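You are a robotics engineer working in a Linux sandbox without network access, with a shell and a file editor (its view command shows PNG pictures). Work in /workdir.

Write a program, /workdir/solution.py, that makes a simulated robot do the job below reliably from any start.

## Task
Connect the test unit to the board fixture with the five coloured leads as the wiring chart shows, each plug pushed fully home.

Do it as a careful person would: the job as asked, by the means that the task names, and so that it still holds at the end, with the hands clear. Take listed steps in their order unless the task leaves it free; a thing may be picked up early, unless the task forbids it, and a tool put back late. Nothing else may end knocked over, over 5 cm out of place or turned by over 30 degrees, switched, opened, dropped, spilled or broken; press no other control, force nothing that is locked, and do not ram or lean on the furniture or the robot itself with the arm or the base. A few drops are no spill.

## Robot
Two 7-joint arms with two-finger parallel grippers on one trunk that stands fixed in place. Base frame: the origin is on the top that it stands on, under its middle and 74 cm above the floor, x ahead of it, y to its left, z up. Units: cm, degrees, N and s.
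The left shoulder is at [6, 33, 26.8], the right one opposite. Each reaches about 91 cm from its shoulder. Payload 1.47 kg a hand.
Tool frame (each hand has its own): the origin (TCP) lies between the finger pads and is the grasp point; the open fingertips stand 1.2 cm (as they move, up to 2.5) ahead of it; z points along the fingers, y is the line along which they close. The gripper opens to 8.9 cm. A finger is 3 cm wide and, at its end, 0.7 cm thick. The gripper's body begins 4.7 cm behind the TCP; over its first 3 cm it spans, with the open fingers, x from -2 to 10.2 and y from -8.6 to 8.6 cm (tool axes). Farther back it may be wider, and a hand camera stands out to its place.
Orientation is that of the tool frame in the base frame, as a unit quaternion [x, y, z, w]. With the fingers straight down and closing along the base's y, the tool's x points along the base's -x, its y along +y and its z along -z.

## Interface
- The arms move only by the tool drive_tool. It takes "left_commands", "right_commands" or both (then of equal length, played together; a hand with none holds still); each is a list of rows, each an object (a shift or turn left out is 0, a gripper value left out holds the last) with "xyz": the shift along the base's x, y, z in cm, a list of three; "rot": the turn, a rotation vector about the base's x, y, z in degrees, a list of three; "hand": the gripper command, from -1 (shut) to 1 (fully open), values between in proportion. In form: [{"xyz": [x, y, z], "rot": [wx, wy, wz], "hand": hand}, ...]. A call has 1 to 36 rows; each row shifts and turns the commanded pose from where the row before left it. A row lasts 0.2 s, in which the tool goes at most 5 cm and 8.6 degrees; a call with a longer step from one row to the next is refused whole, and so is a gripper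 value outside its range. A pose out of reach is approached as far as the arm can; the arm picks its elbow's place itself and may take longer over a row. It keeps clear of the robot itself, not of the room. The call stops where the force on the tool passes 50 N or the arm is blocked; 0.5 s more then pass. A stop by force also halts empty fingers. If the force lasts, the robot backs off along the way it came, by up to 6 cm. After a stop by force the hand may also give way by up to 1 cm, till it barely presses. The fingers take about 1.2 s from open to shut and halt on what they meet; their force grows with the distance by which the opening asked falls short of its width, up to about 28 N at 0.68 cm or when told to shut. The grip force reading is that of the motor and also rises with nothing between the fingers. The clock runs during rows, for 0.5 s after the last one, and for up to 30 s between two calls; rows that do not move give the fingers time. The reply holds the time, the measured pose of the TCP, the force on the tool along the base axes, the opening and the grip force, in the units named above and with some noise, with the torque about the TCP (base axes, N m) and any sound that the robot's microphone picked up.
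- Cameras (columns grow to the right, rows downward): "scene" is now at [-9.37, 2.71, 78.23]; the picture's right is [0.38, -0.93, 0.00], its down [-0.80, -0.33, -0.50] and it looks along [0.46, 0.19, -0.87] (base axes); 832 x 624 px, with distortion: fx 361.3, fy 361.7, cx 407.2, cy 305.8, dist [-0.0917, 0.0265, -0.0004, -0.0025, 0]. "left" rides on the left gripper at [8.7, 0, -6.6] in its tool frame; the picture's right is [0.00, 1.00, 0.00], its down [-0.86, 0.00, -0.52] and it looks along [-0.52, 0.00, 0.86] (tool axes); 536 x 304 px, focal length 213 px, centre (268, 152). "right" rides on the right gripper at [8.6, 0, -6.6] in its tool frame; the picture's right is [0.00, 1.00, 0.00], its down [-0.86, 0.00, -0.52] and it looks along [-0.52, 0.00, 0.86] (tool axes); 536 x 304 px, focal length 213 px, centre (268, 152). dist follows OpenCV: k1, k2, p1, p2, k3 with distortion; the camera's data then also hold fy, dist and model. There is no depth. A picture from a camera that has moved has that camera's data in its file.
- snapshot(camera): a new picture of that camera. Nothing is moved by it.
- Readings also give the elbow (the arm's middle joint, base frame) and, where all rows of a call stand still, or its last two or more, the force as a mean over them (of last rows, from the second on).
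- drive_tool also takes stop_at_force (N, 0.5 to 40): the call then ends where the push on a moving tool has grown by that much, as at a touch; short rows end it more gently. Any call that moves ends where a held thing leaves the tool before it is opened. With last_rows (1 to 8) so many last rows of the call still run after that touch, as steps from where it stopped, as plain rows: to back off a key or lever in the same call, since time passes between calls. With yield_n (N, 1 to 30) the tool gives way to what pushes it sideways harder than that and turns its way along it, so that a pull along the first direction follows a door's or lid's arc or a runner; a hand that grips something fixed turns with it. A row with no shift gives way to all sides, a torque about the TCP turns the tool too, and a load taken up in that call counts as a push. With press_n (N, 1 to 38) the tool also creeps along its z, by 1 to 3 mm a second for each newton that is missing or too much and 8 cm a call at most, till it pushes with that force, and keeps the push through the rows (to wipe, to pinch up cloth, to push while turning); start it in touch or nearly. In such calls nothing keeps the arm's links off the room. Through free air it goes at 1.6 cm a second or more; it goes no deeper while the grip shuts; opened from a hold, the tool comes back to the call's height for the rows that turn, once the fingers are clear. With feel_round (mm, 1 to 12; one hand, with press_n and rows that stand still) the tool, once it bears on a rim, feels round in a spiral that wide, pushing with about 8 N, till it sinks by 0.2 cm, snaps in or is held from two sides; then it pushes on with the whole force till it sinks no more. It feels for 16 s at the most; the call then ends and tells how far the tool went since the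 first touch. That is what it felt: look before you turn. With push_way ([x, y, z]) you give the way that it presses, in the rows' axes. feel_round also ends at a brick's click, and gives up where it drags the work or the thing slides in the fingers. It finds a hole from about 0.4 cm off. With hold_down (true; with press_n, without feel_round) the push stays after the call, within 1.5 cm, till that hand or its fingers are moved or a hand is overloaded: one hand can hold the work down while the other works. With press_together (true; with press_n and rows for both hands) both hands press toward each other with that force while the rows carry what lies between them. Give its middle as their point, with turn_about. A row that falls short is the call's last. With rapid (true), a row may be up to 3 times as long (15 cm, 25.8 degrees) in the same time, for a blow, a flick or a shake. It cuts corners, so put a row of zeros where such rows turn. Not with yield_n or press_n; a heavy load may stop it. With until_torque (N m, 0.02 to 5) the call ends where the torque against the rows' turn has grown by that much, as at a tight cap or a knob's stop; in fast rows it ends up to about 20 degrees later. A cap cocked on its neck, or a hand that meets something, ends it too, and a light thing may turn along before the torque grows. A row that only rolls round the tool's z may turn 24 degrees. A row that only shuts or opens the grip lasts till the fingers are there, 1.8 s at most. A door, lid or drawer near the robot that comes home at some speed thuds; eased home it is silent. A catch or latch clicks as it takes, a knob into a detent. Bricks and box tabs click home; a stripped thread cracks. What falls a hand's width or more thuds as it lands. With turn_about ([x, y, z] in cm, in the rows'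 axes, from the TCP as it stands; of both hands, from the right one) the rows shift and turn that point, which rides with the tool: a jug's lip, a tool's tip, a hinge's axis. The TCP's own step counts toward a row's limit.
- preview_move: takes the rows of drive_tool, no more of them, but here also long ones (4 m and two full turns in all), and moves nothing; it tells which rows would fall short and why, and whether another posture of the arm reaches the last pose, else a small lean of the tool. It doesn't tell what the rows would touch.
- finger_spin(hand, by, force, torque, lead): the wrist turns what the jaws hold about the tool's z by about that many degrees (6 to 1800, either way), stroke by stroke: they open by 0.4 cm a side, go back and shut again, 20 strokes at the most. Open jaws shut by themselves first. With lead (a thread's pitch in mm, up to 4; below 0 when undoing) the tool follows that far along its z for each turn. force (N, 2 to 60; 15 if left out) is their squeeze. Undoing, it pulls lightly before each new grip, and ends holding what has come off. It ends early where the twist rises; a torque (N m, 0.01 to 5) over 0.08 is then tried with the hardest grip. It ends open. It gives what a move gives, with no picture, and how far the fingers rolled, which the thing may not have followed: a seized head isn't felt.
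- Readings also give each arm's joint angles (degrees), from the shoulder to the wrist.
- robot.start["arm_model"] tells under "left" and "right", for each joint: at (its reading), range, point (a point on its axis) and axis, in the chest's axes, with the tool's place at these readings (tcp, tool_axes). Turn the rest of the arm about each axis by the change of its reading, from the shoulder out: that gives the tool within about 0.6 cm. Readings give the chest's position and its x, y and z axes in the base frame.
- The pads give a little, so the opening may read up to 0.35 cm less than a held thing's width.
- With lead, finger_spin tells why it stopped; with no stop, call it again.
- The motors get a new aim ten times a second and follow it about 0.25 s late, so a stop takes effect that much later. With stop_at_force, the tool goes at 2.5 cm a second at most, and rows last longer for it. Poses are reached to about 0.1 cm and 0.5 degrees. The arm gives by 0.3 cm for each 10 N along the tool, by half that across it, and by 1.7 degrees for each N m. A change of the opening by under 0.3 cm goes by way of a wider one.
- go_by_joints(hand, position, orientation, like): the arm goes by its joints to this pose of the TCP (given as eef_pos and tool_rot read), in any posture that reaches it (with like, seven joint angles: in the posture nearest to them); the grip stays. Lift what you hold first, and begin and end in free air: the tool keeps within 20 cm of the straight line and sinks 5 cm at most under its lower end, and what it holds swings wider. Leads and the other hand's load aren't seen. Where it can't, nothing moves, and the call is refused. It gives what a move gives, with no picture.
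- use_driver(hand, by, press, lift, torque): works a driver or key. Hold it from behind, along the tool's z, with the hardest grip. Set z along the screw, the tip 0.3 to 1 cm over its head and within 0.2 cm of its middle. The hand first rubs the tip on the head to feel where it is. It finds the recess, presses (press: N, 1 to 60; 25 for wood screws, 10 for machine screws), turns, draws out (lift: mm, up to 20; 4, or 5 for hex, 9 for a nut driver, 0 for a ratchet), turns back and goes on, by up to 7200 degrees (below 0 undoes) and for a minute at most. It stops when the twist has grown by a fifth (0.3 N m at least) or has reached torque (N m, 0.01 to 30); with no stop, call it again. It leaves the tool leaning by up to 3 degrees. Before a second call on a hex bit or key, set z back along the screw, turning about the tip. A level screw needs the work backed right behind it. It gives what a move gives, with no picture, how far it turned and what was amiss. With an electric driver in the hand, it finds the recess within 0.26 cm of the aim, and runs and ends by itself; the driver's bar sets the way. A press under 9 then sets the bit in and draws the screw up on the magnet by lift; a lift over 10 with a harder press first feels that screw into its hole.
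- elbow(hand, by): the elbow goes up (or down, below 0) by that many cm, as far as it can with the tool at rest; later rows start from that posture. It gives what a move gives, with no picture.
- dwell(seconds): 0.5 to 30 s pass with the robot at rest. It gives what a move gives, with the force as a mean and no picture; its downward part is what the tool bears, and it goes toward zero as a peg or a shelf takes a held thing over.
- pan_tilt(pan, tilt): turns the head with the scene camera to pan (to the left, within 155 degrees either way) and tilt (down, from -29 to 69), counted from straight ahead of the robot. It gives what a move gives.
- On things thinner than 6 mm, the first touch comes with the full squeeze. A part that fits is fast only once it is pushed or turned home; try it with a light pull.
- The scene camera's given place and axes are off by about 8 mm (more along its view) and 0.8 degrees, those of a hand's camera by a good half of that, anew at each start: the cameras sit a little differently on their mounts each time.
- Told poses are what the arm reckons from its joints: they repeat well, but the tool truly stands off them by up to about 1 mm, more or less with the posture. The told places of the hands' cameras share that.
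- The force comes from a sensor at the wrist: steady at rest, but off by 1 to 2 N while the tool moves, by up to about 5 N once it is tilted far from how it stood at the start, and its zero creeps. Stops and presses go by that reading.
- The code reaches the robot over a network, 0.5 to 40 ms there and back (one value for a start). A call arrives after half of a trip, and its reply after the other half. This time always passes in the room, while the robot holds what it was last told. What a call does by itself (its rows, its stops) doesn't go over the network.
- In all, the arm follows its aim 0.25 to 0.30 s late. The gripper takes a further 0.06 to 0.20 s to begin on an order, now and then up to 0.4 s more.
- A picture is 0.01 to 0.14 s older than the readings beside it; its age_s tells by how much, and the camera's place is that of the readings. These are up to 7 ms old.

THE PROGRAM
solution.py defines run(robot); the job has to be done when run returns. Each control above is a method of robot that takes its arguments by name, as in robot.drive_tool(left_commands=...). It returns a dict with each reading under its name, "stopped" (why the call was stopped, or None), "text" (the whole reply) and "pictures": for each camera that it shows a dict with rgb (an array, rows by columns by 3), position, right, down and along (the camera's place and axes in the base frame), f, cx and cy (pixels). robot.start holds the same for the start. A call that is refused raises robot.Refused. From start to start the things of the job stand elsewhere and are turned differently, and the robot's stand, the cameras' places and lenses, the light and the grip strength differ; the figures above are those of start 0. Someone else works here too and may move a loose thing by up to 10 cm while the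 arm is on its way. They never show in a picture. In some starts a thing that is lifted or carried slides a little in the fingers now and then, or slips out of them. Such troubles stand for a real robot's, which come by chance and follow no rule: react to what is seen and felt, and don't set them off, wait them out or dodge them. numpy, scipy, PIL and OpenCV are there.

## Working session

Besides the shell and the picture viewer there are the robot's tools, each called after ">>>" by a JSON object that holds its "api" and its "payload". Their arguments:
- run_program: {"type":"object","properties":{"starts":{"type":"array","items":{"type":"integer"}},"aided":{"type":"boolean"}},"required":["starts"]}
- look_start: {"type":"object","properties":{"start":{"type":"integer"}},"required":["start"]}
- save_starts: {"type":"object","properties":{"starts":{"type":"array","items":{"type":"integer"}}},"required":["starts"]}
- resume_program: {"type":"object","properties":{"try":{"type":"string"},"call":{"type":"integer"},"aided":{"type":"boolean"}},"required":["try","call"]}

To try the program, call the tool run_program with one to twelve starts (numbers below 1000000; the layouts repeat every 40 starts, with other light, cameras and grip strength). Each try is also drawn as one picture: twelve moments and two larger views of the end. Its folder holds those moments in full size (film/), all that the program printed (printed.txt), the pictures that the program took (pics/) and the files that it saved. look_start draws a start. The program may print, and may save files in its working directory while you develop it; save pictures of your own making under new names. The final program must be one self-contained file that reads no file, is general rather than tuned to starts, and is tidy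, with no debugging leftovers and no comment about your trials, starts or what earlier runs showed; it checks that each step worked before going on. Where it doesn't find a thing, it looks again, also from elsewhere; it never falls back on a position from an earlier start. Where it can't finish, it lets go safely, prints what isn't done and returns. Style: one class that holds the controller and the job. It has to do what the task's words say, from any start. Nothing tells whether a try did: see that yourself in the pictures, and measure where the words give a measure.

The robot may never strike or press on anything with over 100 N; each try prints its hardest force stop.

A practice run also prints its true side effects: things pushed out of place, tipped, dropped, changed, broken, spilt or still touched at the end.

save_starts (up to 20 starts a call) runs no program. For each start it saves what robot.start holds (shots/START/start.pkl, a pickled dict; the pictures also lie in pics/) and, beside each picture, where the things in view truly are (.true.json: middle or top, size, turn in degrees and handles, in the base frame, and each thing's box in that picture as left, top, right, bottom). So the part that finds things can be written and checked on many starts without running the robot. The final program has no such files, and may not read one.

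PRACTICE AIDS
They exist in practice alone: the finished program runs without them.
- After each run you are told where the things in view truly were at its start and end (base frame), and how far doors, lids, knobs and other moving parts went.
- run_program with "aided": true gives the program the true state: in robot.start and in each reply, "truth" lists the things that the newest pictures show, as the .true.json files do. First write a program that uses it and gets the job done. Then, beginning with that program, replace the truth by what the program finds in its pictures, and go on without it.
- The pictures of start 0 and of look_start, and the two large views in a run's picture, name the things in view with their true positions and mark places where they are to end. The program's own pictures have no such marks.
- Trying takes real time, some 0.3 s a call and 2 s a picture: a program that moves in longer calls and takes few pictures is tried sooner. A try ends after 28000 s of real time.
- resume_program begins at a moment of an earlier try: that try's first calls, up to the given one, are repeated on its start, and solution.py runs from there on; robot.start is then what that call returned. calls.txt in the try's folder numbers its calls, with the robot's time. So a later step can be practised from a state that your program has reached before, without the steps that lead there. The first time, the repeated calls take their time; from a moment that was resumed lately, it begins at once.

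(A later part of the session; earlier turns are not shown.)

```bash
cd /workdir; cat dev/p2_leads.py
```

```text
# ---------------------------------------------------------------- leads and plugs

# Each lead's red, green and blue as multiples of the bench top's.
TINTS = np.array([[1.66, 0.50, 0.43], [1.97, 1.38, 0.34], [0.49, 0.95, 0.51], [0.50, 0.68, 1.15]])


def tip_ahead(opening):
    """How far the fingertips stand ahead of the TCP; they swing on links as they open."""
    return TIP_AHEAD - 5.5 + np.sqrt(5.5 ** 2 - (opening / 2 - 0.83) ** 2)


def finger_blocks(opening):
    """One finger as blocks (x, x, y, y, z, z) in the tool frame."""
    pad, tip = opening / 2, tip_ahead(opening)
    return [(-FINGER_HALF, FINGER_HALF, pad, pad + 0.75, tip - 1.9, tip),
            (-FINGER_HALF, FINGER_HALF, pad, pad + 1.4, tip - 3.9, tip - 1.9),
            (-1.0, 1.0, pad, pad + 2.0, tip - 4.7, tip - 3.9),
            (-1.0, 1.0, pad, pad + 2.6, tip - 5.4, tip - 4.7),
            (-1.0, 1.0, pad, pad + 3.2, tip - 6.3, tip - 5.4),
            (-1.0, 1.0, pad, pad + 3.8, tip - 7.2, tip - 6.3)]


def block_corners(block):
    return np.array(list(itertools.product(block[0:2], block[2:4], block[4:6])))


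def hand_points(opening):
    """Points all over the fingers, the gripper's body, the camera and the motor, in the tool frame."""
    fingers = finger_blocks(opening)
    blocks = fingers + [(x0, x1, -y1, -y0, z0, z1) for x0, x1, y0, y1, z0, z1 in fingers]
    blocks += [(-2, 3.5, -6, 6, -14, -4.7), (3.5, 10.4, -2.4, 2.4, -10, -4.7), (-6, -2, -3, 3, -14, -8.5)]
    edges = [[np.linspace(low, high, int((high - low) / 1.2) + 2) for low, high in np.reshape(block, (3, 2))]
             for block in blocks]
    return np.concatenate([np.stack(np.meshgrid(*edge), axis=-1).reshape(-1, 3) for edge in edges])


HAND_POINTS = hand_points(GRASP_OPENING)
TIP_POINTS = np.array(list(itertools.product(
    np.linspace(-FINGER_HALF, FINGER_HALF, 9), np.linspace(-1, 1, 11) * (GRASP_OPENING / 2 + 0.75), [TIP_AHEAD])))


def raised(pose, height):
    """The pose drawn back along the fingers until the TCP is at the given height."""
    along = tool_axes(pose)[:, 2]
    return np.r_[pose[:3] + along * (height - pose[2]) / along[2], pose[3:]]


def block_distance(points, low, high):
    beyond = np.maximum(np.array(low) - points, points - np.array(high))
    return np.linalg.norm(np.maximum(beyond, 0), axis=-1) + np.minimum(beyond.max(axis=-1), 0)


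def finger_mask(view, grow=2):
    """The pixels of a hand camera's picture that its own fingers cover."""
    mask = np.zeros(view["rgb"].shape[:2], np.uint8)
    place, axes = view["tool"]
    for block in finger_blocks(view["opening"]):
        for side in (1, -1):
            corners = project(view, place + (block_corners(block) * [1, side, 1]) @ axes.T)
            cv2.fillConvexPoly(mask, cv2.convexHull(np.round(corners).astype(np.int32)), 1)
    return cv2.dilate(mask, np.ones((2 * grow + 1,) * 2, np.uint8)) > 0


def coverage(rgb, bench_colour, scale):
    """For each of the five colours, how much of each pixel a lead of that colour covers. Scale is in pixels a cm."""
    ratio = (cv2.GaussianBlur(rgb.astype(np.float32), (0, 0), 0.5) + 4) / (bench_colour + 4).astype(np.float32)
    level = ratio.mean(axis=2)
    chroma = ratio / level[..., None] - 1
    pure = TINTS / TINTS.mean(axis=1, keepdims=True) - 1
    size = np.linalg.norm(pure, axis=1)
    share = chroma @ (pure / size[:, None]).T.astype(np.float32)
    nearest = share.argmax(axis=2)[..., None] == np.arange(4)
    tinted = np.clip((share / size - 0.2) / 0.6, 0, 1) * nearest

    def against_ground(size):
        disc = cv2.getStructuringElement(cv2.MORPH_ELLIPSE, (int(size * scale) | 1,) * 2)
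        return level / np.minimum(cv2.morphologyEx(cv2.GaussianBlur(level, (0, 0), 0.7), cv2.MORPH_CLOSE, disc), 1.1)

    # Shadows keep the bench's blue cast and are soft; black plastic is neutral, and a cable is a sharp line.
    warmth = cv2.GaussianBlur(chroma[..., 0] - chroma[..., 2], (0, 0), 0.5)
    solid = np.clip((warmth - 0.04) / 0.1, 0, 1) * np.clip((0.85 - against_ground(3.2)) / 0.18, 0, 1)
    thin = np.clip((0.82 - against_ground(0.9)) / 0.2, 0, 1) * np.clip((warmth + 0.15) / 0.1, 0, 1)
    dark = np.maximum(solid, thin) * np.clip((0.85 - level) / 0.15, 0, 1)
    dark *= 1 - np.clip(2 * cv2.dilate(tinted.max(axis=2).astype(np.float32), np.ones((3, 3))), 0, 1)
    return np.concatenate([tinted.transpose(2, 0, 1), dark[None]]).astype(np.float32)


def plug_hulls():
    """The plug's body, sleeve and first bit of cable as convex point sets: x toward the pin, from the body's middle."""
    def ring(x, radius):
        angle = np.arange(8) * np.pi / 4
        return np.stack([np.full(8, x), radius * np.cos(angle), radius * np.sin(angle)], axis=1)

    half = np.array([BODY_LENGTH / 2, BODY_HALF, BODY_HALF])
    signs = np.array(list(itertools.product((-1, 1), repeat=3)))
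    body = np.concatenate([signs * (half - 0.1 * (1 - axis)) for axis in np.eye(3)])
    back, neck = -half[0], -half[0] - SLEEVE_LENGTH
    return [body, np.r_[ring(back, 0.44), ring(neck, 0.3)],
            np.r_[ring(neck, CABLE_RADIUS), ring(neck - 0.8, CABLE_RADIUS)]]


PLUG_HULLS = plug_hulls()


def plug_axes(heading, pitch=0.0):
    return Rotation.from_euler("ZY", [heading, -pitch], degrees=True).as_matrix()


def outside_outline(view, middle, axes, pixels, hulls=PLUG_HULLS):
    """How many pixels each of the given pixels lies outside a plug's outline; below 0 inside it."""
    distance = np.full(len(pixels), np.inf)
    for hull in hulls:
        outline = cv2.convexHull(project(view, middle + hull @ axes.T).astype(np.float32))[:, 0].astype(float)
        edges = np.roll(outline, -1, axis=0) - outline
        normals = edges[:, ::-1] * [1, -1] / (np.linalg.norm(edges, axis=1, keepdims=True) + 1e-9)
        distance = np.minimum(distance, (pixels @ normals.T - (outline * normals).sum(axis=1)).max(axis=1))
    return distance


def pixels_around(view, middle, axes, margin, usable):
    """The usable pixels on a plug's outline or within a margin (cm) of it."""
    reach = margin * view["focal"][0] / np.linalg.norm(middle - view["at"])
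    corners = project(view, middle + np.concatenate(PLUG_HULLS) @ axes.T)
    size = np.array(usable.shape[::-1])
    low = np.clip(corners.min(axis=0) - reach, 0, size).astype(int)
    high = np.clip(corners.max(axis=0) + reach + 1, 0, size).astype(int)
    pixels = np.argwhere(usable[low[1]:high[1], low[0]:high[0]])[:, ::-1] + low
    return pixels[outside_outline(view, middle, axes, pixels) < reach]


def fit_outline(views, colour, placing, start, spread):
    """Fit placing(x) -> (middle, axes) to a plug's outline in the views. Returns x and the overlap (0 to 1)."""
    x = np.array(start, float)
    index = COLOURS.index(colour)
    for blur, margin in ((4.0, 1.0), (1.6, 0.45)):
        data = []
        for view in views:
            others = np.delete(view["cover"], index, axis=0)[:3 if colour != "black" else 4].max(axis=0)
            pixels = pixels_around(view, *placing(x), margin, view["free"] & (others < 0.4))
            data.append((view, pixels, view["cover"][index][pixels[:, 1], pixels[:, 0]]))
        seen = np.concatenate([part[2] for part in data])
        if len(seen) < 20:
            return x, 0.0

        def drawn(y):
            middle, axes = placing(y)
            return np.concatenate([np.clip(0.5 - outside_outline(view, middle, axes, pixels) / blur, 0, 1)
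                                   for view, pixels, _ in data])

        x = x + spread * least_squares(lambda step: np.r_[drawn(x + spread * step) - seen, (x - start) / spread + step],
                                       np.zeros(len(x)), diff_step=None, xtol=1e-3, max_nfev=15).x
    model = drawn(x)
    return x, float(np.minimum(model, seen).sum() / (np.maximum(model, seen).sum() + 1e-6))


def lying(x):
    return np.array([x[0], x[1], BODY_HALF]), plug_axes(x[2])


def fit_lying(view, colour, place, headings):
    """The best of several fits of a plug that lies on the bench: its colour, middle, heading and overlap."""
    fits = [fit_outline([view], colour, lying, [place[0], place[1], heading], np.array([2.0, 2.0, 60.0]))
            for heading in headings]
    x, overlap = max(fits, key=lambda fit: fit[1])
    return {"colour": colour, "at": lying(x)[0], "heading": x[2], "overlap": overlap}


def overlaid(view, plug):
    """The share of a lying plug's body that something else hides in a picture."""
    axes = plug_axes(plug["heading"])
    pixels = pixels_around(view, plug["at"], axes, 0, view["free"])
    pixels = pixels[outside_outline(view, plug["at"], axes, pixels, PLUG_HULLS[:1]) < -2.5]
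    if len(pixels) == 0:
        return 0.0
    cover = view["cover"][:, pixels[:, 1], pixels[:, 0]]
    hidden = cover[:4].max(axis=0) > 0.4 if plug["colour"] == "black" else cover[COLOURS.index(plug["colour"])] < 0.5
    return float(hidden.mean())


def trailed(end, puller, length):
    """Where a loose end comes to lie when the point a length of cable away from it is taken to puller."""
    reach = np.linalg.norm((end - puller)[..., :2], axis=-1, keepdims=True)
    return puller + (end - puller) * np.minimum(length / (reach + 1e-6), 1)
```

```bash
cd /workdir; cat dev/p5_class.py
```

```text
class LeadJob:
    """Finds the sockets, reads the chart, and plugs in the leads one end at a time."""

    def __init__(self, robot):
        self.robot = robot
        self.state = robot.start
        self.model = {hand: {key: np.array(value, float) for key, value in robot.start["arm_model"][hand].items()}
                      for hand in HANDS}
        self.chest = np.array(robot.start["chest position"])
        self.aim = {}
        for hand in HANDS:
            self.take_aim(hand)
        self.mount = {hand: np.zeros(7) for hand in HANDS}
        self.sightings = {hand: [] for hand in HANDS}
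        self.rows = {}
        self.origin, self.yaw = np.zeros(3), 0.0
        self.wiring = {}
        self.plugged = set()
        self.loose, self.layers = [], None
        self.misses, self.phantoms = [], []
        self.faults = collections.Counter()

    # ------------------------------------------------------------ frames

    def world(self, u, n, z):
        return self.origin + u * direction(self.yaw) + n * direction(self.yaw - 90) + z * UP

    def bench(self, points):
        return (points - self.origin) @ np.stack([direction(self.yaw), direction(self.yaw - 90), UP], axis=1)

    def facing(self, u, n, z, swing=0.0, pitch=0.0):
        """A tool pose, given in bench coordinates, that looks at the socket faces."""
        return np.r_[self.world(u, n, z), self.yaw + 90 + swing, pitch, 0.0]

    def home(self, hand):
        return self.facing(-21 if hand == "right" else 21, 18.5, 24)

    # ------------------------------------------------------------ motion

    def tool(self, hand):
        return np.array(self.state[hand + "_eef_pos"]), Rotation.from_quat(self.state[hand + "_tool_rot"]).as_matrix()

    def take_aim(self, hand):
        """Take the measured pose for the commanded one, its heading wound as the wrist joint is."""
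        place, axes = self.tool(hand)
        wrist = self.state[hand + "_joint angles"][6] * np.sign(self.model[hand]["axis"][0][2])
        self.aim[hand] = tool_pose(place, axes, self.neutral_heading(hand, place) - wrist)

    def neutral_heading(self, hand, place):
        return bearing(place - self.chest - self.model[hand]["point"][0]) + 180

    def posture(self, hand, pose):
        return arm_posture(self.model[hand], pose[:3] - self.chest, tool_axes(pose))

    def rows_through(self, hand, poses, step, angle):
        """Rows that lead through the poses in straight lines, and the pose that they end in."""
        rows, last = [], self.aim[hand]
        for pose in poses:
            pose = np.array(pose, float)
            neutral = self.neutral_heading(hand, pose[:3])
            pose[3] = neutral + wrap(pose[3] - neutral)
            change = pose - last
            count = int(np.ceil(max(np.linalg.norm(change[:3]) / step, np.abs(change[3:]).sum() / angle, 1e-6)))
            for between in np.linspace(last, pose, count + 1)[1:]:
                rows.append({"xyz": (between - last)[:3].tolist(),
                             "rot": turn_between(tool_axes(last), tool_axes(between)).tolist()})
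                last = between
        return rows, last

    def reaches(self, hand, *poses):
        rows, _ = self.rows_through(hand, poses, 30, 45)
        return "every row is in reach" in self.robot.preview_move(**{hand + "_commands": rows})["text"]

    def move(self, hand, *poses, opening=None, step=4.5, rest=1, **options):
        """Drive through the poses. True if the tool was not stopped and arrived."""
        rows, last = self.rows_through(hand, poses, step, 8.3)
        if opening is not None:
            rows[0]["hand"] = 2 * opening / FULL_OPENING - 1
        rows += [{}] * rest
        for first in range(0, len(rows), 36):
            self.state = self.robot.drive_tool(**{hand + "_commands": rows[first:first + 36]}, **options)
            if self.state["stopped"]:
                break
        arrived = not self.state["stopped"] and np.linalg.norm(self.tool(hand)[0] - last[:3]) < 0.7
        if arrived:
            self.aim[hand] = last
        else:
            self.take_aim(hand)
        return arrived

    def grip(self, hand, opening):
        """Open or shut the fingers where they stand. Returns the opening that they reach."""
        self.move(hand, self.aim[hand], opening=opening, rest=2)
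        return self.state[hand + "_opening"]

    def go_home(self, hand):
        """Lift the empty hand clear of everything and take it, in its plain posture, to where it overlooks the bench."""
        home = self.home(hand)
        if np.abs(self.aim[hand][:3] - home[:3]).max() < 0.3:
            return
        if self.aim[hand][2] < 16:
            self.move(hand, raised(self.aim[hand], 17), rest=0)
        arrived = self.move(hand, home, opening=FULL_OPENING)
        if not arrived or abs(self.state[hand + "_joint angles"][2]) > 18:
            self.settle(hand, home)

    def make_room(self, hand):
        """Take the other hand out of this one's way."""
        self.go_home(hand)
        if hand == "right":
            self.move("left", self.facing(36, 16, 28), rest=0)
        else:
            self.move("right", self.facing(-27, 42, 28), rest=0)

    def settle(self, hand, pose):
        """Go to a pose in free air and bring the arm into its plain posture there."""
        joints = self.posture(hand, pose)
        if joints is not None:
            try:
                self.state = self.robot.go_by_joints(
                    hand=hand, position=pose[:3].tolist(), like=joints.tolist(),
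                    orientation=Rotation.from_matrix(tool_axes(pose)).as_quat().tolist())
                self.take_aim(hand)
            except self.robot.Refused:
                pass
        return np.linalg.norm(self.aim[hand][:3] - pose[:3]) < 0.5 or self.move(hand, pose)

    def look(self, camera):
        picture = self.robot.snapshot(camera=camera)["pictures"][camera]
        view = corrected(picture, self.mount.get(camera, np.zeros(7)))
        if camera in HANDS:
            view.update(tool=self.tool(camera), opening=self.state[camera + "_opening"])
        return view

    # ------------------------------------------------------------ finding the boxes

    def find_bench(self):
        """Place the bench frame roughly, from the bundle of leads that lies along the boxes."""
        line = lead_line(corrected(self.robot.start["pictures"]["scene"], np.zeros(7)))
        for pan, tilt in ((0, 60), (30, 55), (-30, 55), (10, 45)):
            if line is not None:
                break
            self.state = self.robot.pan_tilt(pan=pan, tilt=tilt)
            line = lead_line(self.look("scene"))
        if line is None:
            raise RuntimeError("the leads are nowhere to be seen")
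        self.yaw = line[1]
        self.origin = line[0] - 17 * direction(self.yaw - 90)

    def find_boxes(self):
        """Look for the two rows of sockets and lay the bench frame through them."""
        for u, n, z, swing in ((-8, 24, 28, 0), (-8, 16, 28, 0), (-12, 30, 30, 0), (-20, 22, 30, -25), (-4, 22, 22, 15)):
            self.settle("right", self.facing(u, n, z, swing, 12))
            view = self.look("right")
            for guess in (0, -6, 6):
                rows = find_rows(view, self.world(0, guess, SOCKET_HEIGHT), self.yaw)[:2]
                if len(rows) == 2:
                    rows.sort(key=lambda row: self.bench(row[:3])[0])
                    self.rows = {hand: np.array(rows) for hand in HANDS}
                    self.lay_frame(rows)
                    return
        raise RuntimeError("the sockets are nowhere to be seen")

    def lay_frame(self, rows):
        self.origin = (rows[0][:3] + rows[1][:3]) / 2 * [1, 1, 0]
        self.yaw = bearing(rows[1][:3] - rows[0][:3])

    def sight_sockets(self, hand, view, reach):
        """Note where the sockets show in a picture and refit the hand's camera to all such notes."""
        seen = []
        for box, row in enumerate(self.rows[hand]):
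            for socket, place in enumerate(socket_places(row)):
                if np.linalg.norm(place - view["at"]) < 50 and in_picture(view, project(view, place), 10):
                    pixel = socket_pixel(view, place, row[3], reach)
                    if pixel is not None:
                        seen.append((box, socket, pixel))
        if len(seen) < 2:
            return 0
        self.sightings[hand].append((view["told"], *(np.array(column) for column in zip(*seen))))
        self.mount[hand], self.rows[hand], self.scatter = adjust(self.sightings[hand], self.mount[hand], self.rows[hand])
        return len(seen)

    def calibrate(self, hand):
        """View the nearer box's sockets from several sides. Returns the pictures."""
        box = HANDS.index(hand)
        middle = self.bench(self.rows[hand][box][:3])[0]
        inward = 1 if hand == "right" else -1
        views = [self.look(hand)]
        self.sight_sockets(hand, views[0], 1.6)
        for u, n, z, swing, pitch in ((0, 5, 12, 0, 35), (-4, 5, 14, -35 * inward, 15), (6, 5, 14, 35 * inward, 15),
                                      (0, 4, 12, 0, 0)):
            if self.move(hand, self.facing(middle + inward * u, n, z, swing, pitch), rest=2):
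                views.append(self.look(hand))
                self.sight_sockets(hand, views[-1], 1.4)
        self.move(hand, self.home(hand))
        return views

    def survey(self):
        self.find_bench()
        self.find_boxes()
        self.move("right", self.home("right"))
        high = self.aim["left"].copy()
        high[2] = max(high[2], 42)
        self.move("left", high)
        self.settle("left", self.home("left") + [0, 0, 16, 0, 0, 0])
        self.move("left", self.home("left"), rest=2)
        views = {"right": self.calibrate("right")}
        self.rows["left"] = self.rows["right"].copy()
        views["left"] = self.calibrate("left")
        self.lay_frame([self.rows["right"][0], self.rows["left"][1]])
        return views
```

```bash
cd /workdir; cat dev/p6_see.py dev/p7_plan.py
```

```text
    # ------------------------------------------------------------ seeing the leads

    def map_points(self, height):
        return plane_grid(self.world(0, 0, height), direction(self.yaw), direction(self.yaw - 90), MAP_U, MAP_N)

    def on_open_bench(self, points):
        """Which points are clear of the boxes and of the robot's own feet."""
        local = self.bench(points)
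        clear = (np.abs(local[..., 0]) > self.box_reach()) | (local[..., 1] > -0.4)
        return clear & (local[..., 1] < BENCH_EDGE) & (self.foot_distance(points) > FOOT_RADIUS + 0.7)

    def foot_distance(self, points):
        """How far points are from the nearest of the head's mast and the two arms' bases."""
        feet = [np.zeros(3)] + [self.model[hand]["point"][0] for hand in HANDS]
        return np.min([np.linalg.norm((points - foot - self.chest)[..., :2], axis=-1) for foot in feet], axis=0)

    def box_reach(self):
        return self.bench(self.rows["left"][1][:3])[0] + BOX_HALF_WIDTH

    def study(self, view, distance):
        """Add to a hand camera's view where it sees past the fingers and where each lead's colour shows."""
        view["free"] = ~finger_mask(view)
        points = self.map_points(0)[::4, ::4]
        pixels = project(view, points)
        local = self.bench(points)
        plain = in_picture(view, pixels) & (local[..., 1] > 1) & (local[..., 1] < 24) & self.on_open_bench(points)
        plain &= sample(view["free"].astype(np.float32), pixels) > 0.99
        colours = sample(view["rgb"], pixels)[plain] if plain.sum() > 30 else view["rgb"][view["free"]]
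        view["cover"] = coverage(view["rgb"], np.median(colours, axis=0), view["focal"][0] / distance)
        return view

    def lead_map(self, view, height):
        """The view's colours on a level grid over the bench, and which cells it sees."""
        points = self.map_points(height)
        pixels = project(view, points)
        seen = in_picture(view, pixels, 1) & self.on_open_bench(points)
        seen &= sample(view["free"].astype(np.float32), pixels) > 0.99
        return np.array([sample(layer, pixels) * seen for layer in view["cover"]]), seen

    def find_plugs(self, view, colours):
        """The plugs of these colours that a view shows lying on the bench."""
        layers, _ = self.lead_map(view, BODY_HALF)
        points = self.map_points(BODY_HALF)
        plugs = []
        for colour in colours:
            solid = (layers[COLOURS.index(colour)] > 0.5).astype(np.uint8)
            bulk = cv2.GaussianBlur(solid.astype(np.float32), (0, 0), 0.65 / MAP_STEP)
            peaks = np.argwhere((bulk > 0.47) & (bulk == ndimage.maximum_filter(bulk, int(3 / MAP_STEP))))
            for i, j in sorted(peaks.tolist(), key=lambda peak: -bulk[tuple(peak)])[:4]:
                near = np.linalg.norm(points - points[i, j], axis=2)
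                tail = points[(solid > 0) & (near > 2.3) & (near < 4.0)]
                ways = [bearing(points[i, j] - spot) for spot in tail]
                headings = [max(ways, key=lambda way: np.sum(np.abs(wrap(np.array(ways) - way)) < 15))] if ways else []
                plug = fit_lying(view, colour, points[i, j], headings or [self.yaw])
                if plug["overlap"] < 0.78:
                    plug = fit_lying(view, colour, points[i, j], plug["heading"] + np.arange(0, 360, 60))
                if plug["overlap"] > 0.55:
                    plugs.append(plug)
        return plugs

    def on_map(self, layer, points):
        local = self.bench(points)
        cells = [(local[..., 1] - MAP_N[0]) / MAP_STEP, (local[..., 0] - MAP_U[0]) / MAP_STEP]
        return ndimage.map_coordinates(layer, np.reshape(cells, (2, -1)), order=1, mode="nearest").reshape(local.shape[:-1])

    def room(self, colour):
        """A map of the distance to the nearest lead of any other colour."""
        others = np.delete(self.layers, COLOURS.index(colour), axis=0).max(axis=0)
        return ndimage.distance_transform_edt(cv2.GaussianBlur(others, (0, 0), 0.8) < 0.35) * MAP_STEP

    def socket(self, hand, colour, box):
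        """The mouth of a lead's socket in a box, as this hand has measured it, and the way into it."""
        row = self.rows[hand][box]
        return socket_places(row)[self.wiring[colour][box]], direction(row[3] + 90)

    def seated_pixels(self, view, colour, box):
        """Pixels along the plug that sits in a socket."""
        mouth, inward = self.socket(HANDS[box], colour, box)
        return project(view, mouth - np.outer(np.linspace(1.0, 3.0, 12), inward))

    def shows_empty(self, views, colour, box):
        """Whether the views that reach a socket agree that its plug is not there."""
        shares = []
        for view in views:
            pixels = self.seated_pixels(view, colour, box)
            if in_picture(view, pixels, 3).all() and sample(view["free"].astype(np.float32), pixels[None]).min() > 0.99:
                shares.append(sample(view["cover"][COLOURS.index(colour)], pixels[None]).mean())
        print("seated", colour, box, np.round(shares, 2)) if max(shares, default=0) < 0.6 else None  # DEV
        return max(shares, default=1) < 0.25

    def note_leads(self, view, candidates):
        """Add what a view shows to the map of the leads and to the list of possible plugs."""
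        layers, seen = self.lead_map(view, CABLE_RADIUS)
        distance = np.where(seen, np.linalg.norm(self.map_points(0) - view["at"], axis=2), np.inf)
        self.layers = np.where(distance < self.map_range, layers, self.layers).astype(np.float32)
        self.map_range = np.minimum(distance, self.map_range)
        for plug in self.find_plugs(view, [colour for colour in COLOURS if self.free_ends(colour)]):
            pixel = project(view, plug["at"])
            seated = [self.seated_pixels(view, colour, box) for colour, box in self.plugged if colour == plug["colour"]]
            if in_picture(view, pixel, 18) and all(np.linalg.norm(line - pixel, axis=1).min() > 12 for line in seated):
                plug["merit"] = plug["overlap"] - 0.008 * np.linalg.norm(plug["at"] - view["at"])
                plug["hidden"] = overlaid(view, plug)
                candidates.append(plug)

    def free_ends(self, colour):
        return [box for box in (0, 1) if (colour, box) not in self.plugged]

    def sort_plugs(self, candidates):
        """Keep the best candidates, one for each end that is not plugged in, and give each its box."""
        self.loose = []
        for colour in COLOURS:
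            boxes, kept = self.free_ends(colour), []
            taken = [place for shade, place in self.phantoms if shade == colour]
            for plug in sorted(candidates, key=lambda plug: -plug["merit"]):
                if plug["colour"] == colour and all(np.linalg.norm(plug["at"] - place) > 3.5 for place in taken):
                    kept.append(plug)
                    taken.append(plug["at"])
            kept = sorted(kept[:len(boxes)], key=lambda plug: self.bench(plug["at"])[0])
            if len(kept) == 1 and self.bench(kept[0]["at"])[0] > 0:
                boxes.reverse()
            self.loose += [dict(plug, box=box) for plug, box in zip(kept, boxes)]
        return len(self.loose) + len(self.plugged) == 2 * len(COLOURS)

    def take_stock(self):
        """Look over the bench: which plugs sit in their sockets, and where the others and the cables lie."""
        for hand in HANDS:
            self.go_home(hand)
        views = [self.study(self.look(hand), 33) for hand in HANDS]
        self.plugged = {end for end in self.plugged if not self.shows_empty(views, *end)}
        self.layers = np.zeros((len(COLOURS), len(MAP_N), len(MAP_U)), np.float32)
        self.map_range = np.full(self.layers.shape[1:], np.inf)
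        candidates = []
        for view in views:
            self.note_leads(view, candidates)
        for hand, u, n, z, swing in (("right", -16, 10, 18, 0), ("left", 16, 10, 18, 0),
                                     ("right", -28, 12, 22, 40), ("left", 34, 8, 22, -20)):
            if self.sort_plugs(candidates):
                return
            self.move(hand, self.facing(u, n, z, swing), rest=2)
            self.note_leads(self.study(self.look(hand), z + 9), candidates)
            self.go_home(hand)
        if not self.sort_plugs(candidates):
            self.phantoms = []

    # ------------------------------------------------------------ planning

    def clearance(self, pose, but=None):
        """How far the hand stays from the boxes, the robot's feet and the plugs, bar one that it is after."""
        points = pose[:3] + HAND_POINTS @ tool_axes(pose).T
        local = self.bench(points)
        gaps = [self.foot_distance(points) - np.where(points[:, 2] < BOX_HEIGHT, FOOT_RADIUS, FOOT_RADIUS - 2)]
        for box, hand in enumerate(HANDS):
            u = self.bench(self.rows[hand][box][:3])[0]
            left, right = u - BOX_HALF_WIDTH, u + BOX_HALF_WIDTH
            gaps.append(block_distance(local, (left, -BOX_DEPTH, -9), (right, 0, BOX_HEIGHT)))
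        gaps.append(block_distance(local, (left + 3, -BOX_DEPTH, -9), (right - 3, -1.5, BOARD_HEIGHT)))
        for colour, box in self.plugged:
            u = self.bench(self.socket(HANDS[box], colour, box)[0])[0]
            gaps.append(block_distance(local, (u - BODY_HALF, 0, -9), (u + BODY_HALF, 5.5, SOCKET_HEIGHT + BODY_HALF)))
        for plug in self.loose:
            if but is None or (plug["colour"], plug["box"]) != (but["colour"], but["box"]):
                own = (points - plug["at"]) @ plug_axes(plug["heading"])
                gaps.append(block_distance(own, (-2.3, -0.5, -9), (2.6, 0.5, BODY_HALF)))
        return np.min(gaps)

    def fits(self, hand, pose, but=None):
        """Whether the hand can come down along its fingers to a pose."""
        way_down = [pose, raised(pose, pose[2] + 3), raised(pose, HOVER_HEIGHT)]
        return (all(self.clearance(step, but) > 0.15 for step in way_down)
                and all(self.posture(hand, step) is not None for step in way_down[::2]))

    def lowered(self, pose, room, gap):
        """The pose moved along the fingers until their tips are a gap above the bench, and above any other cable."""
        axes = tool_axes(pose)
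        tips = pose[:3] + TIP_POINTS @ axes.T
        floor = np.where(self.on_map(room, tips) < 0.2, 2 * CABLE_RADIUS + 0.07, gap)
        return raised(pose, pose[2] + (floor - tips[:, 2]).max())

    def plug_grasp(self, plug, room, style):
        """The pose that grasps a plug in a style (flip, pitch, roll), or None if the hand has no room for it."""
        flip, pitch, roll = style
        pose = np.r_[plug["at"], plug["heading"] + flip, pitch, roll]
        pose[:3] += tool_axes(pose) @ [0 if flip else GRASP_SETBACK, 0, -2.2]
        pose = self.lowered(pose, room, 0.05 if roll else 0.18)
        depth = (plug["at"] - pose[:3]) @ tool_axes(pose)[:, 2]
        return pose if depth < TIP_AHEAD + 0.16 and self.clearance(pose, plug) > 0.15 else None

    def grasps(self, plug):
        """The best few ways to grasp a plug, as (hand, style, pose). After two failures the other hand goes first."""
        room = self.room(plug["colour"])
        first = HANDS[(plug["box"] + self.faults[plug["colour"], plug["box"]] // 2) % 2]
        found = []
        for flip, pitch, roll in itertools.product((0, 180), (0, 14, -12), (0, 8, -8, 13, -13, 18, -18)):
            pose = self.plug_grasp(plug, room, (flip, pitch, roll))
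            if pose is not None:
                penalty = (abs(roll) + abs(pitch)) / 5 + 8 * (flip > 0 or pitch < 0)
                found += [(penalty + 4 * (hand != first), hand, (flip, pitch, roll), pose) for hand in HANDS]
        ranked = [grasp[1:] for grasp in sorted(found, key=lambda grasp: grasp[0])]
        return list(itertools.islice((grasp for grasp in ranked if self.fits(grasp[0], grasp[2], plug)), 8))

    def anchor(self, colour, box):
        """Where a lead's cable is free to bend once it is plugged into a box."""
        mouth, inward = self.socket(HANDS[box], colour, box)
        return (mouth - 7 * inward) * [1, 1, 0]

    def other_end(self, plug):
        """Where the lead's other end is, if that is known, and whether it is plugged in."""
        if (plug["colour"], 1 - plug["box"]) in self.plugged:
            return self.anchor(plug["colour"], 1 - plug["box"]), True
        others = [other["at"] for other in self.loose if other["colour"] == plug["colour"] and other["box"] != plug["box"]]
        return (others[0] if others else None), False

    def setbacks(self, plug):
        return sum(colour == plug["colour"] and np.linalg.norm(place - plug["at"]) < 2.5 for colour, place in self.misses)

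    def urgency(self, plug):
        """Low for a plug that later leads would bury and whose plugging in spoils nothing for the others."""
        u, n, _ = self.bench(plug["at"])
        cost = n + max(abs(u) - 20, 0)
        anchor = self.anchor(plug["colour"], plug["box"])
        end, fixed = self.other_end(plug)
        if end is not None and not fixed:
            dragged = trailed(end, anchor, LEAD_LENGTH - 7)
            pull = np.linalg.norm((dragged - end)[:2])
            cost += 0.4 * pull + 12 * (pull > 2 and self.bench(dragged)[1] < 8)
        for other in self.loose:
            gap = self.bench(other["at"]) - self.bench(anchor)
            cost += 8 * (other is not plug and abs(gap[0]) < 8 and gap[1] < 4)
        return cost + 10 * self.setbacks(plug) + 5 * self.faults[plug["colour"], plug["box"]] + 30 * plug["hidden"]

    def open_ground(self, points, room):
        """How good places are for a plug to lie: clear of other leads, of the boxes and of the bench's edge."""
        n = self.bench(points)[..., 1]
        inside = np.minimum.reduce([n - 10, BENCH_EDGE - 8 - n, self.foot_distance(points) - 19])
        return np.minimum(self.on_map(room, points), 2.6) + 0.6 * np.minimum(inside, 0)

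    def cable_grasps(self, plug):
        """Places to pinch a plug's cable, nearest to the plug first, as (hand, pose)."""
        own = self.layers[COLOURS.index(plug["colour"])]
        ridge = cv2.GaussianBlur(own, (0, 0), 0.25 / MAP_STEP)
        points = self.map_points(CABLE_RADIUS)
        strand = points[own > 0.4]
        crest = (ridge > 0.25) & (ridge == ndimage.maximum_filter(ridge, (7, 1))) | \
                (ridge > 0.25) & (ridge == ndimage.maximum_filter(ridge, (1, 7)))
        room = self.room(plug["colour"])
        end, fixed = self.other_end(plug)
        last = -np.inf
        for spot in sorted(points[crest], key=lambda spot: np.linalg.norm(spot - plug["at"])):
            distance = np.linalg.norm(spot - plug["at"])
            near = strand[np.linalg.norm(strand - spot, axis=1) < 2.0]
            if distance < max(5 + self.setbacks(plug) // 2 * 3, last + 0.7) or len(near) < 25 or self.on_map(room, spot) < 1.3:
                continue
            if end is not None and np.linalg.norm(spot - end) < (8 if fixed else 5):
                continue
            _, spread, ways = np.linalg.svd(near - near.mean(axis=0), full_matrices=False)
            if spread[0] < 0.95 * np.sqrt(len(near)) or spread[1] > 0.25 * spread[0]:
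                continue
            last = distance
            hands = HANDS if self.bench(spot)[0] < -4 else HANDS[::-1]
            for hand, flip in itertools.product(hands, (0, 180)):
                pose = self.lowered(np.r_[near.mean(axis=0), bearing(ways[0]) + flip, 0, 0], room, 0.0)
                if pose[2] < TIP_AHEAD + 0.1 and self.fits(hand, pose):
                    yield hand, pose
```

```bash
cd /workdir; cat dev/p8_act.py; cat dev/run_dev.py dev/hooks.py dev/util.py dev/build.sh dev/sl.sh
```

```text
    # ------------------------------------------------------------ handling

    def hover(self, hand, pose):
        """Bring the hand over a grasp. Returns what its camera shows there, or None."""
        above = raised(pose, HOVER_HEIGHT)
        if self.move(hand, raised(pose, HOVER_HEIGHT + 6), above, opening=GRASP_OPENING, rest=2):
            return self.study(self.look(hand), HOVER_HEIGHT + 8)
        return None

    def come_down(self, hand, pose):
        """Lower the hand to a pose by feel. Returns how far above it the hand stopped."""
        near = raised(pose, pose[2] + 1.8)
        if self.move(hand, raised(pose, CARRY_HEIGHT), near, step=2.0, rest=0):
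            self.move(hand, pose, step=0.2, stop_at_force=4)
        return self.tool(hand)[0][2] - pose[2]

    def holds(self, hand):
        return abs(self.state[hand + "_opening"] - 2 * BODY_HALF) < 0.2

    def let_go(self, hand):
        self.take_aim(hand)
        self.grip(hand, GRASP_OPENING)

    def look_closely(self, hand, plug, pose):
        """The plug as it shows from right above its grasp, though it may have been moved, or None."""
        view = self.hover(hand, pose)
        if view is None:
            return None
        layers, visible = self.lead_map(view, CABLE_RADIUS)
        self.layers = np.where(visible, layers, self.layers).astype(np.float32)
        seen = fit_lying(view, plug["colour"], plug["at"], [plug["heading"], plug["heading"] + 180])
        if seen["overlap"] < 0.65:
            nearby = [other for other in self.find_plugs(view, [plug["colour"]])
                      if np.linalg.norm(other["at"] - plug["at"]) < 13]
            seen = max(nearby + [seen], key=lambda other: other["overlap"])
        print("closeup", plug["colour"], self.bench(seen["at"]).round(2), round(wrap(seen["heading"] - self.yaw)), round(seen["overlap"], 2), round(overlaid(view, seen), 2))  # DEV
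        if seen["overlap"] < 0.5:
            self.phantoms.append((plug["colour"], plug["at"]))
            return None
        return dict(plug, **seen, hidden=overlaid(view, seen))

    def line_up(self, plug):
        """Bring a hand over a plug. Returns the hand, the plug as seen from there, the grasp's style and its pose."""
        for _ in range(3):
            for hand, style, pose in self.grasps(plug):
                self.make_room(hand)
                if self.reaches(hand, raised(pose, HOVER_HEIGHT + 6), pose, self.way_out(pose)):
                    break
            else:
                return None
            print("HANDLE", plug["colour"], plug["box"], self.bench(plug["at"])[:2].round(1), hand, style, self.state["t"])  # DEV
            seen = self.look_closely(hand, plug, pose)
            if seen is None or seen["hidden"] > 0.08 + 0.1 * self.setbacks(plug):
                return None
            pose = self.plug_grasp(seen, self.room(plug["colour"]), style)
            if (pose is not None and np.linalg.norm(seen["at"] - plug["at"]) < 2
                    and abs(wrap(seen["heading"] - plug["heading"])) < 20):
                return hand, seen, style, pose
            plug = seen
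        return None

    def pick_up(self, hand, plug, style, pose):
        """Grasp a plug and lift it. Returns its middle in the tool frame, or None."""
        if self.come_down(hand, pose) > 0.55:
            return None
        self.grip(hand, 0)
        if not self.holds(hand):
            self.let_go(hand)
            return None
        place, axes = self.tool(hand)
        roll = np.radians(abs(style[2]))
        middle = (plug["at"] + UP * BODY_HALF * (np.cos(roll) + np.sin(roll) - 1) - place) @ axes
        clear = raised(self.aim[hand], self.aim[hand][2] + 1.0)
        back = clear - np.r_[1.5 * direction(plug["heading"]), 0, 0, 0]
        if self.clearance(back, plug) < 0:
            back = clear
        if not (self.move(hand, clear, back, raised(back, CARRY_HEIGHT), step=1.5) and self.holds(hand)):
            self.let_go(hand)
            return None
        self.look(hand)  # DEV
        return middle * [1, 0, 1]

    def holding(self, middle, place, heading, pitch):
        """The tool pose that holds a plug level, with its middle at a place."""
        pose = np.r_[place, heading, pitch, 0.0]
        pose[:3] -= tool_axes(pose) @ middle
        return pose

    def socket_path(self, hand, plug, middle, pitch):
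        """The poses on the way to the plug's socket; the last one has the plug home."""
        mouth, inward = self.socket(hand, plug["colour"], plug["box"])
        poses = [self.holding(middle, mouth - inward * (BODY_LENGTH / 2 + out), bearing(inward), pitch)
                 for out in (6.5, PIN_LENGTH + 1.8, PIN_LENGTH + 1.2, 0)]
        poses[0][2] = poses[1][2] = CARRY_HEIGHT
        return poses

    def way_out(self, pose):
        """From over a grasp, the pose at carrying height that is clear of the boxes' faces."""
        out = raised(pose, CARRY_HEIGHT)
        out[:3] += max(8 - self.bench(out[:3])[1], 0) * direction(self.yaw - 90)
        return out

    def plug_in(self, hand, plug, middle, pitch):
        """Carry the held plug to its socket and push it home. True if it snapped in there."""
        *path, home = self.socket_path(hand, plug, middle, pitch)
        inward = direction(home[3])
        if not (self.move(hand, self.way_out(self.aim[hand]), *path[:2], step=3.0, rest=0)
                and self.move(hand, path[2], step=1.0) and self.holds(hand)):
            return False
        self.look(hand)  # DEV
        self.state = self.robot.drive_tool(**{hand + "_commands": [{}] * 5}, press_n=18, feel_round=7,
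                                           push_way=inward.tolist())
        self.take_aim(hand)
        short = (home[:3] - self.tool(hand)[0]) @ inward
        print("push", plug["colour"], plug["box"], "short", round(short, 2), (self.bench(self.tool(hand)[0]) - self.bench(home[:3])).round(2), self.state[hand + "_opening"], [x[:60] for x in self.state["text"].split("\n") if "heard" in x or "went" in x or "stopped" in x])  # DEV
        if "snap" in self.state["text"] and self.holds(hand):
            return True
        self.look(hand)  # DEV
        self.move(hand, self.aim[hand] - np.r_[inward * (3.2 - min(short, 2.0)), 0, 0, 0], step=0.4)
        self.move(hand, path[1], path[0], step=2.0)
        return False

    def put_down(self, hand, plug, middle, style):
        """Lay the held plug on an open piece of bench, trailing its cable."""
        room = self.room(plug["colour"])
        here = self.aim[hand][:3] * [1, 1, 0]
        end, fixed = self.other_end(plug)
        spots = self.map_points(BODY_HALF)[::8, ::8].reshape(-1, 3)
        away = spots - (self.world(0, 14, 0) if end is None else end)
        span = np.linalg.norm(away[:, :2], axis=1)
        ways = away * [1, 1, 0] / (span[:, None] + 1e-6)
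        merit = np.min([self.open_ground(spots + ways * along, room) for along in (-4, -2, 0, 2)], axis=0)
        merit -= 0.04 * np.linalg.norm(spots - here, axis=1) + 0.05 * np.maximum(LEAD_LENGTH - 14 - span, 0)
        merit -= (1.0 if fixed else 0.1) * np.maximum(span - (LEAD_LENGTH - (9 if fixed else 2)), 0)
        for index in np.argsort(-merit)[:200:4]:
            pose = self.holding(middle, spots[index], bearing(ways[index]) + style[0], style[1])
            if self.fits(hand, pose, plug) and self.reaches(hand, self.way_out(self.aim[hand]), raised(pose, CARRY_HEIGHT), pose):
                break
        else:
            pose = self.way_out(self.aim[hand])
            pose = self.holding(middle, pose[:3] * [1, 1, 0] + UP * BODY_HALF, pose[3], style[1])
        print("put down at", self.bench(pose[:3]).round(1))  # DEV
        if self.move(hand, self.way_out(self.aim[hand]), raised(pose, CARRY_HEIGHT), step=3.0, rest=0):
            self.come_down(hand, pose)

    def handle(self, plug, insert=True):
        """Pick a plug up and plug it in, or lay it in the open if that can't be done from this grasp."""
        end = plug["colour"], plug["box"]
        ready = self.line_up(plug)
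        middle = None if ready is None else self.pick_up(*ready)
        if middle is None:
            self.misses.append((plug["colour"], plug["at"]))
            return
        hand, plug, style, _ = ready
        insert = (insert and style[0] == 0 and style[1] >= 0
                  and self.reaches(hand, self.way_out(self.aim[hand]), *self.socket_path(hand, plug, middle, style[1])))
        if insert and self.plug_in(hand, plug, middle, style[1]):
            self.plugged.add(end)
        else:
            self.faults[end] += 1
            if self.state[hand + "_opening"] > CABLE_RADIUS:
                self.put_down(hand, plug, middle, style)
        self.let_go(hand)

    def pull_goal(self, hand, plug, pose):
        """Where to take a pinched cable so that the plug trails after it onto open bench, or None."""
        pinch = pose[:3] * [1, 1, 0]
        length = np.linalg.norm((pinch - plug["at"])[:2])
        end, fixed = self.other_end(plug)
        spots = self.map_points(0)[::8, ::8].reshape(-1, 3)
        landing = trailed(plug["at"], spots, length + 1.5)
        merit = self.open_ground(landing, self.room(plug["colour"])) - 0.04 * np.linalg.norm(spots - pinch, axis=1)
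        n = self.bench(spots)[:, 1]
        merit -= 9 * ((n < 10) | (n > BENCH_EDGE - 4.5) | (np.linalg.norm((landing - plug["at"])[:, :2], axis=1) < 4))
        if end is not None:
            slack = LEAD_LENGTH - length - (8 if fixed else 0) - np.linalg.norm((spots - end)[:, :2], axis=1)
            merit += (2.0 if fixed else 0.05) * np.minimum(slack, 0)
        for index in np.argsort(-merit)[:120:4]:
            goal = np.r_[spots[index] + UP * pose[2], pose[3:]]
            if merit[index] > -6 and self.fits(hand, raised(goal, pose[2] + 1.5)):
                return raised(goal, pose[2] + 1.5)
        return None

    def pull_free(self, plug):
        """Pinch the cable of a plug that can't be grasped and draw the plug out. False if there is no way to."""
        for hand, pose in itertools.islice(self.cable_grasps(plug), 12):
            goal = self.pull_goal(hand, plug, pose)
            if goal is None:
                continue
            self.make_room(hand)
            if self.reaches(hand, raised(pose, HOVER_HEIGHT + 6), pose, goal):
                break
        else:
            return False
        print("PULL", plug["colour"], plug["box"], self.bench(plug["at"]).round(1), hand, self.bench(pose[:3]).round(1), self.bench(goal[:3]).round(1))  # DEV
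        self.misses.append((plug["colour"], plug["at"]))
        view = self.hover(hand, pose)
        if view is None:
            return True
        own = self.lead_map(view, CABLE_RADIUS)[0][COLOURS.index(plug["colour"])]
        strand = self.map_points(pose[2])[own > 0.5]
        strand = strand[np.linalg.norm(strand - pose[:3], axis=1) < 2.0]
        if len(strand) < 15:
            return True
        pose[:3] = strand.mean(axis=0)
        if self.clearance(pose) > 0 and self.come_down(hand, pose) < 0.2 and 0.05 < self.grip(hand, 0) < 0.6:
            self.move(hand, raised(pose, goal[2]), goal, step=0.5, stop_at_force=6)
            self.look(hand)  # DEV
        self.let_go(hand)
        return True

    # ------------------------------------------------------------ the job

    def next_step(self):
        """Do the most useful thing for the leads as they lie now."""
        grasps = [self.grasps(plug) for plug in self.loose]
        order = sorted(range(len(self.loose)), key=lambda index: self.urgency(self.loose[index]))
        print("STOCK", len(self.plugged), [(self.loose[i]["colour"], *self.bench(self.loose[i]["at"])[:2].round().astype(int).tolist(), round(self.loose[i]["overlap"], 2), grasps[i][0][1] if grasps[i] else None) for i in order])  # DEV
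        for index in order:
            plug = self.loose[index]
            if not grasps[index] or self.setbacks(plug) % 2:
                if self.setbacks(plug) < 6 and self.pull_free(plug):
                    return
                for other, ways in zip(self.loose, grasps):
                    if not grasps[index] and ways and other["colour"] == plug["colour"] and self.bench(other["at"])[1] < 9:
                        self.handle(other, insert=False)
                        return
        for index in order:
            if grasps[index]:
                self.handle(self.loose[index])
                return
def run(robot):
    job=LeadJob(robot); _instrument(job)
    try:
        job.survey()
        for q in ((30,4,27,-15,52),(36,8,30,0,48),(24,6,30,-35,50)):
            job.move('left',job.facing(*q),rest=2); job.look('left')
        job.wiring={'red':(0,0),'black':(1,2),'yellow':(2,1),'blue':(3,4),'green':(4,3)}
        for k in range(18):
            job.take_stock()
            if len(job.plugged)==10: break
            job.next_step()
        for h in HANDS:
            job.go_home(h); job.move(h,job.facing(-12.5 if h=='right' else 12.5,3,15),rest=2); job.look(h); job.go_home(h)
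        print('END',len(job.plugged),k,job.state['t'])
    except Exception:
        print(_tb.format_exc())
    finally:
        _dump(job)


# ---- dev hooks
import pickle as _pk, time as _time, traceback as _tb
_log=open('log.txt','w',buffering=1) if __name__!='solution_check' else None
import builtins as _b
def print(*a,**k): _b.print(*a,file=_log,**k)
def _instrument(job):
    mv=job.move
    def move(hand,*poses,**kw):
        ok=mv(hand,*poses,**kw); s=job.state
        p,R=job.tool(hand); e=p-np.array(poses[-1])[:3]
        snd=[x for x in s['text'].split('\n') if 'heard' in x]
        print(f"  [{s['t']:.1f}] {hand[0]} ->{np.round(job.bench(p),2)} h{wrap(job.aim[hand][3]-job.yaw-90):.0f} e{np.round(e,2)} F{s.get(hand+'_mean force',s[hand+'_wrist_force'])} o{s[hand+'_opening']} q{np.round(s[hand+'_joint angles']).astype(int)} {'' if ok else 'NOT-ARRIVED'} {(s['stopped'] or '')[:90]} {snd or ''}")
        return ok
    job.move=move
    job._views=[]
    lk=job.look
    def look(c):
        v=lk(c); job._views.append(dict(cam=c,told=v['told'],t=job.state['t'],tool=job.tool(c) if c in HANDS else None,opening=job.state.get(c+'_opening'),mount=job.mount.get(c),tag=_tb.extract_stack()[-2].name))
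        return v
    job.look=look
def _dump(job):
    vs=[]
    for v in job._views:
        t=dict(v['told']); t['png']=cv2.imencode('.png',t.pop('rgb'))[1]; vs.append(dict(v,told=t))
    keep={k:getattr(job,k,None) for k in ('mount','rows','origin','yaw','model','chest','wiring','plugged')}
    _pk.dump(dict(keep,views=vs),open('dump.pkl','wb'))
import sys,pickle,glob,json,os; sys.path.insert(0,'/workdir/dev')
import numpy as np, cv2
from sheet import sheet
def load_dump(d):
    D=pickle.load(open(d+'/dump.pkl','rb'))
    for v in D['views']:
        v['told']['rgb']=cv2.imdecode(v['told'].pop('png'),1)
    return D
def truth(s):
    return [t for t in json.load(open(f'/workdir/shots/{s}/pics/000_scene.true.json'))['things'] if 'plug' in t['name']]
def runs(n): return sorted(glob.glob(f'/workdir/runs/{n:03d}_start*'),key=lambda d:int(d.split('start')[-1]))
def sno(d): return int(d.split('start')[-1])
def offline(d):
    import core
    D=load_dump(d); j=core.LeadJob.__new__(core.LeadJob)
    for k in ('mount','rows','origin','yaw','model','chest','wiring','plugged'): setattr(j,k,D.get(k))
    vs=[]
    for v in D['views']:
        w=core.corrected(v['told'],D['mount'].get(v['cam'],np.zeros(7))); w.update(tool=v['tool'],opening=v['opening'],tag=v['tag'],t=v['t'],cam=v['cam']); vs.append(w)
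    return j,vs
#!/bin/bash
# usage: build.sh [runfile]
cd /workdir; cat dev/p[0-9]*.py > dev/core.py
if [ -n "$1" ]; then cat dev/core.py dev/hooks.py $1 > solution.py; fi
python3 -m py_compile dev/core.py solution.py
#!/bin/bash
# short log
for d in /workdir/runs/$1_start*; do [ -n "$2" ] && [ "${d##*start}" != "$2" ] && continue; echo "== ${d##*/}"; grep -v '^  \[' $d/log.txt | grep -v '^STOCK' | sed "s/'the [a-z]* tool went since the first touch: //; s/'stopped in row . ([a-z]* hand): //" | cut -c1-170; done
```

```bash
cd /workdir; cat dev/t8.py dev/t10.py dev/t2.py dev/pv.py; ls runs | tail -30; nproc; free -g
```

```text
from util import *
from core import *
import re
def closeups(run,colour=None):
    for d in runs(run):
        j,vs=offline(d); L=open(d+'/log.txt').read().split('\n')
        for i,l in enumerate(L):
            if l.startswith('closeup') and (colour is None or colour in l):
                t=float(re.match(r'\s*\[([\d.]+)\]',L[i-1]).group(1))
                v=min((v for v in vs if v['tag']=='hover'),key=lambda v:abs(v['t']-t))
                x=re.findall(r'-?\d+\.?\d*',l)
                yield sno(d),j,v,l.split()[1],j.world(float(x[0]),float(x[1]),.65),float(x[3])+j.yaw
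if __name__=='__main__':
    ims=[]
    for s,j,v,c,at,hd in closeups(11,'black'):
        j.study(v,20); x,y=project(v,at).astype(int); cr=lambda im:im[y-45:y+45,x-30:x+30]
        b=np.median(v['rgb'][20:120].reshape(-1,3),axis=0); r=(cv2.GaussianBlur(v['rgb'].astype(np.float32),(0,0),.7)+4)/(b+4)
        g=lambda a:np.repeat(np.clip(a*255,0,255).astype(np.uint8)[...,None],3,2)
        ims.append(np.vstack([cr(v['rgb'][:,:,::-1]),g(cr(v['cover'][4])),g(cr((r[...,0]-r[...,2])/r.mean(2)*2+.3))]))
        print(s,r[y-2:y+3,x-2:x+3].mean((0,1)).round(2),end=' ')
    sheet(ims,'/workdir/view/a.png',15,2)
from t8 import *
ims=[]
for s,j,v,c,at,hd in closeups(11,'black'):
    j.study(v,20); x,y=project(v,at).astype(int); cr=lambda im:im[y-45:y+45,x-30:x+30]
    g=lambda a:np.repeat(np.clip(a*255,0,255).astype(np.uint8)[...,None],3,2)
    ims.append(g(cr(v['cover'][4])))
    print([round(fit_lying(v,c,at,[hd+k])['overlap'],2) for k in (0,180)],end=' ')
sheet(ims,'/workdir/view/a.png',15,1.6)
from util import *
from core import *
import time
ims=[]
for d in runs(7)+runs(8):
    j,vs=offline(d); tr=truth(sno(d)); t0=time.time(); got=[]
    for v in vs[-3:-1]:
        j.study(v,33); got+=[dict(p,cam=v['cam'][0]) for p in j.find_plugs(v,COLOURS)]
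    out=[];hit=set()
    for p in got:
        c=p['at']+0.2*direction(p['heading'])
        k=min((i for i in range(10) if p['colour'] in tr[i]['name']),key=lambda i:np.linalg.norm(c-tr[i]['centre']))
        e=np.linalg.norm((c-tr[k]['centre'])[:2])
        if e<1: hit.add(k)
        if e>0.3 or p['overlap']<.72: out.append(f"{p['cam']}:{p['colour']}@{j.bench(c)[:2].round()} e{e:.2f} o{p['overlap']:.2f}")
    print(sno(d),len(got),'missed',[tr[i]['name'] for i in range(10) if i not in hit],out,round(time.time()-t0,1))
    if sno(d) in (0,5,1,2,4,6,7,9):
        v=vs[-3]; pal=np.array([[255,0,0],[255,255,0],[0,255,0],[0,80,255],[255,255,255]])
        im=np.clip(np.einsum('cyx,ck->yxk',v['cover'],pal),0,255)*np.where(v['free'],1,.3)[...,None]+40*~v['free'][...,None]
        ims+= [v['rgb'][:,:,::-1],im.astype(np.uint8)[:,:,::-1]]
sheet(ims,'/workdir/view/a.png',4,.9)
# pv.py run start t0 t1 [tagfilter] : sheet of the program's pictures in a time span
from util import *
d=f'/workdir/runs/{int(sys.argv[1]):03d}_start{sys.argv[2]}'; j,vs=offline(d)
t0,t1=float(sys.argv[3]),float(sys.argv[4]); tag=sys.argv[5] if len(sys.argv)>5 else ''
sel=[v for v in vs if t0<=v['t']<=t1 and tag in v['tag']][:9]
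sheet([v['rgb'][:,:,::-1] for v in sel],'/workdir/view/a.png',3,1,labels=[f"{v['t']:.0f} {v['tag']}" for v in sel])
004_start5
005_start5
006_start5
007_start0
007_start10
007_start5
008_start1
008_start11
008_start12
008_start13
008_start14
008_start2
008_start3
008_start4
008_start6
008_start7
008_start8
008_start9
009_start0
009_start1
009_start5
010_start0
010_start1
010_start5
010_start7
010_start8
011_start0
011_start12
011_start4
011_start5
2
               total        used        free      shared  buff/cache   available
Mem:               3           0           3           0           0           3
Swap:              0           0           0
```

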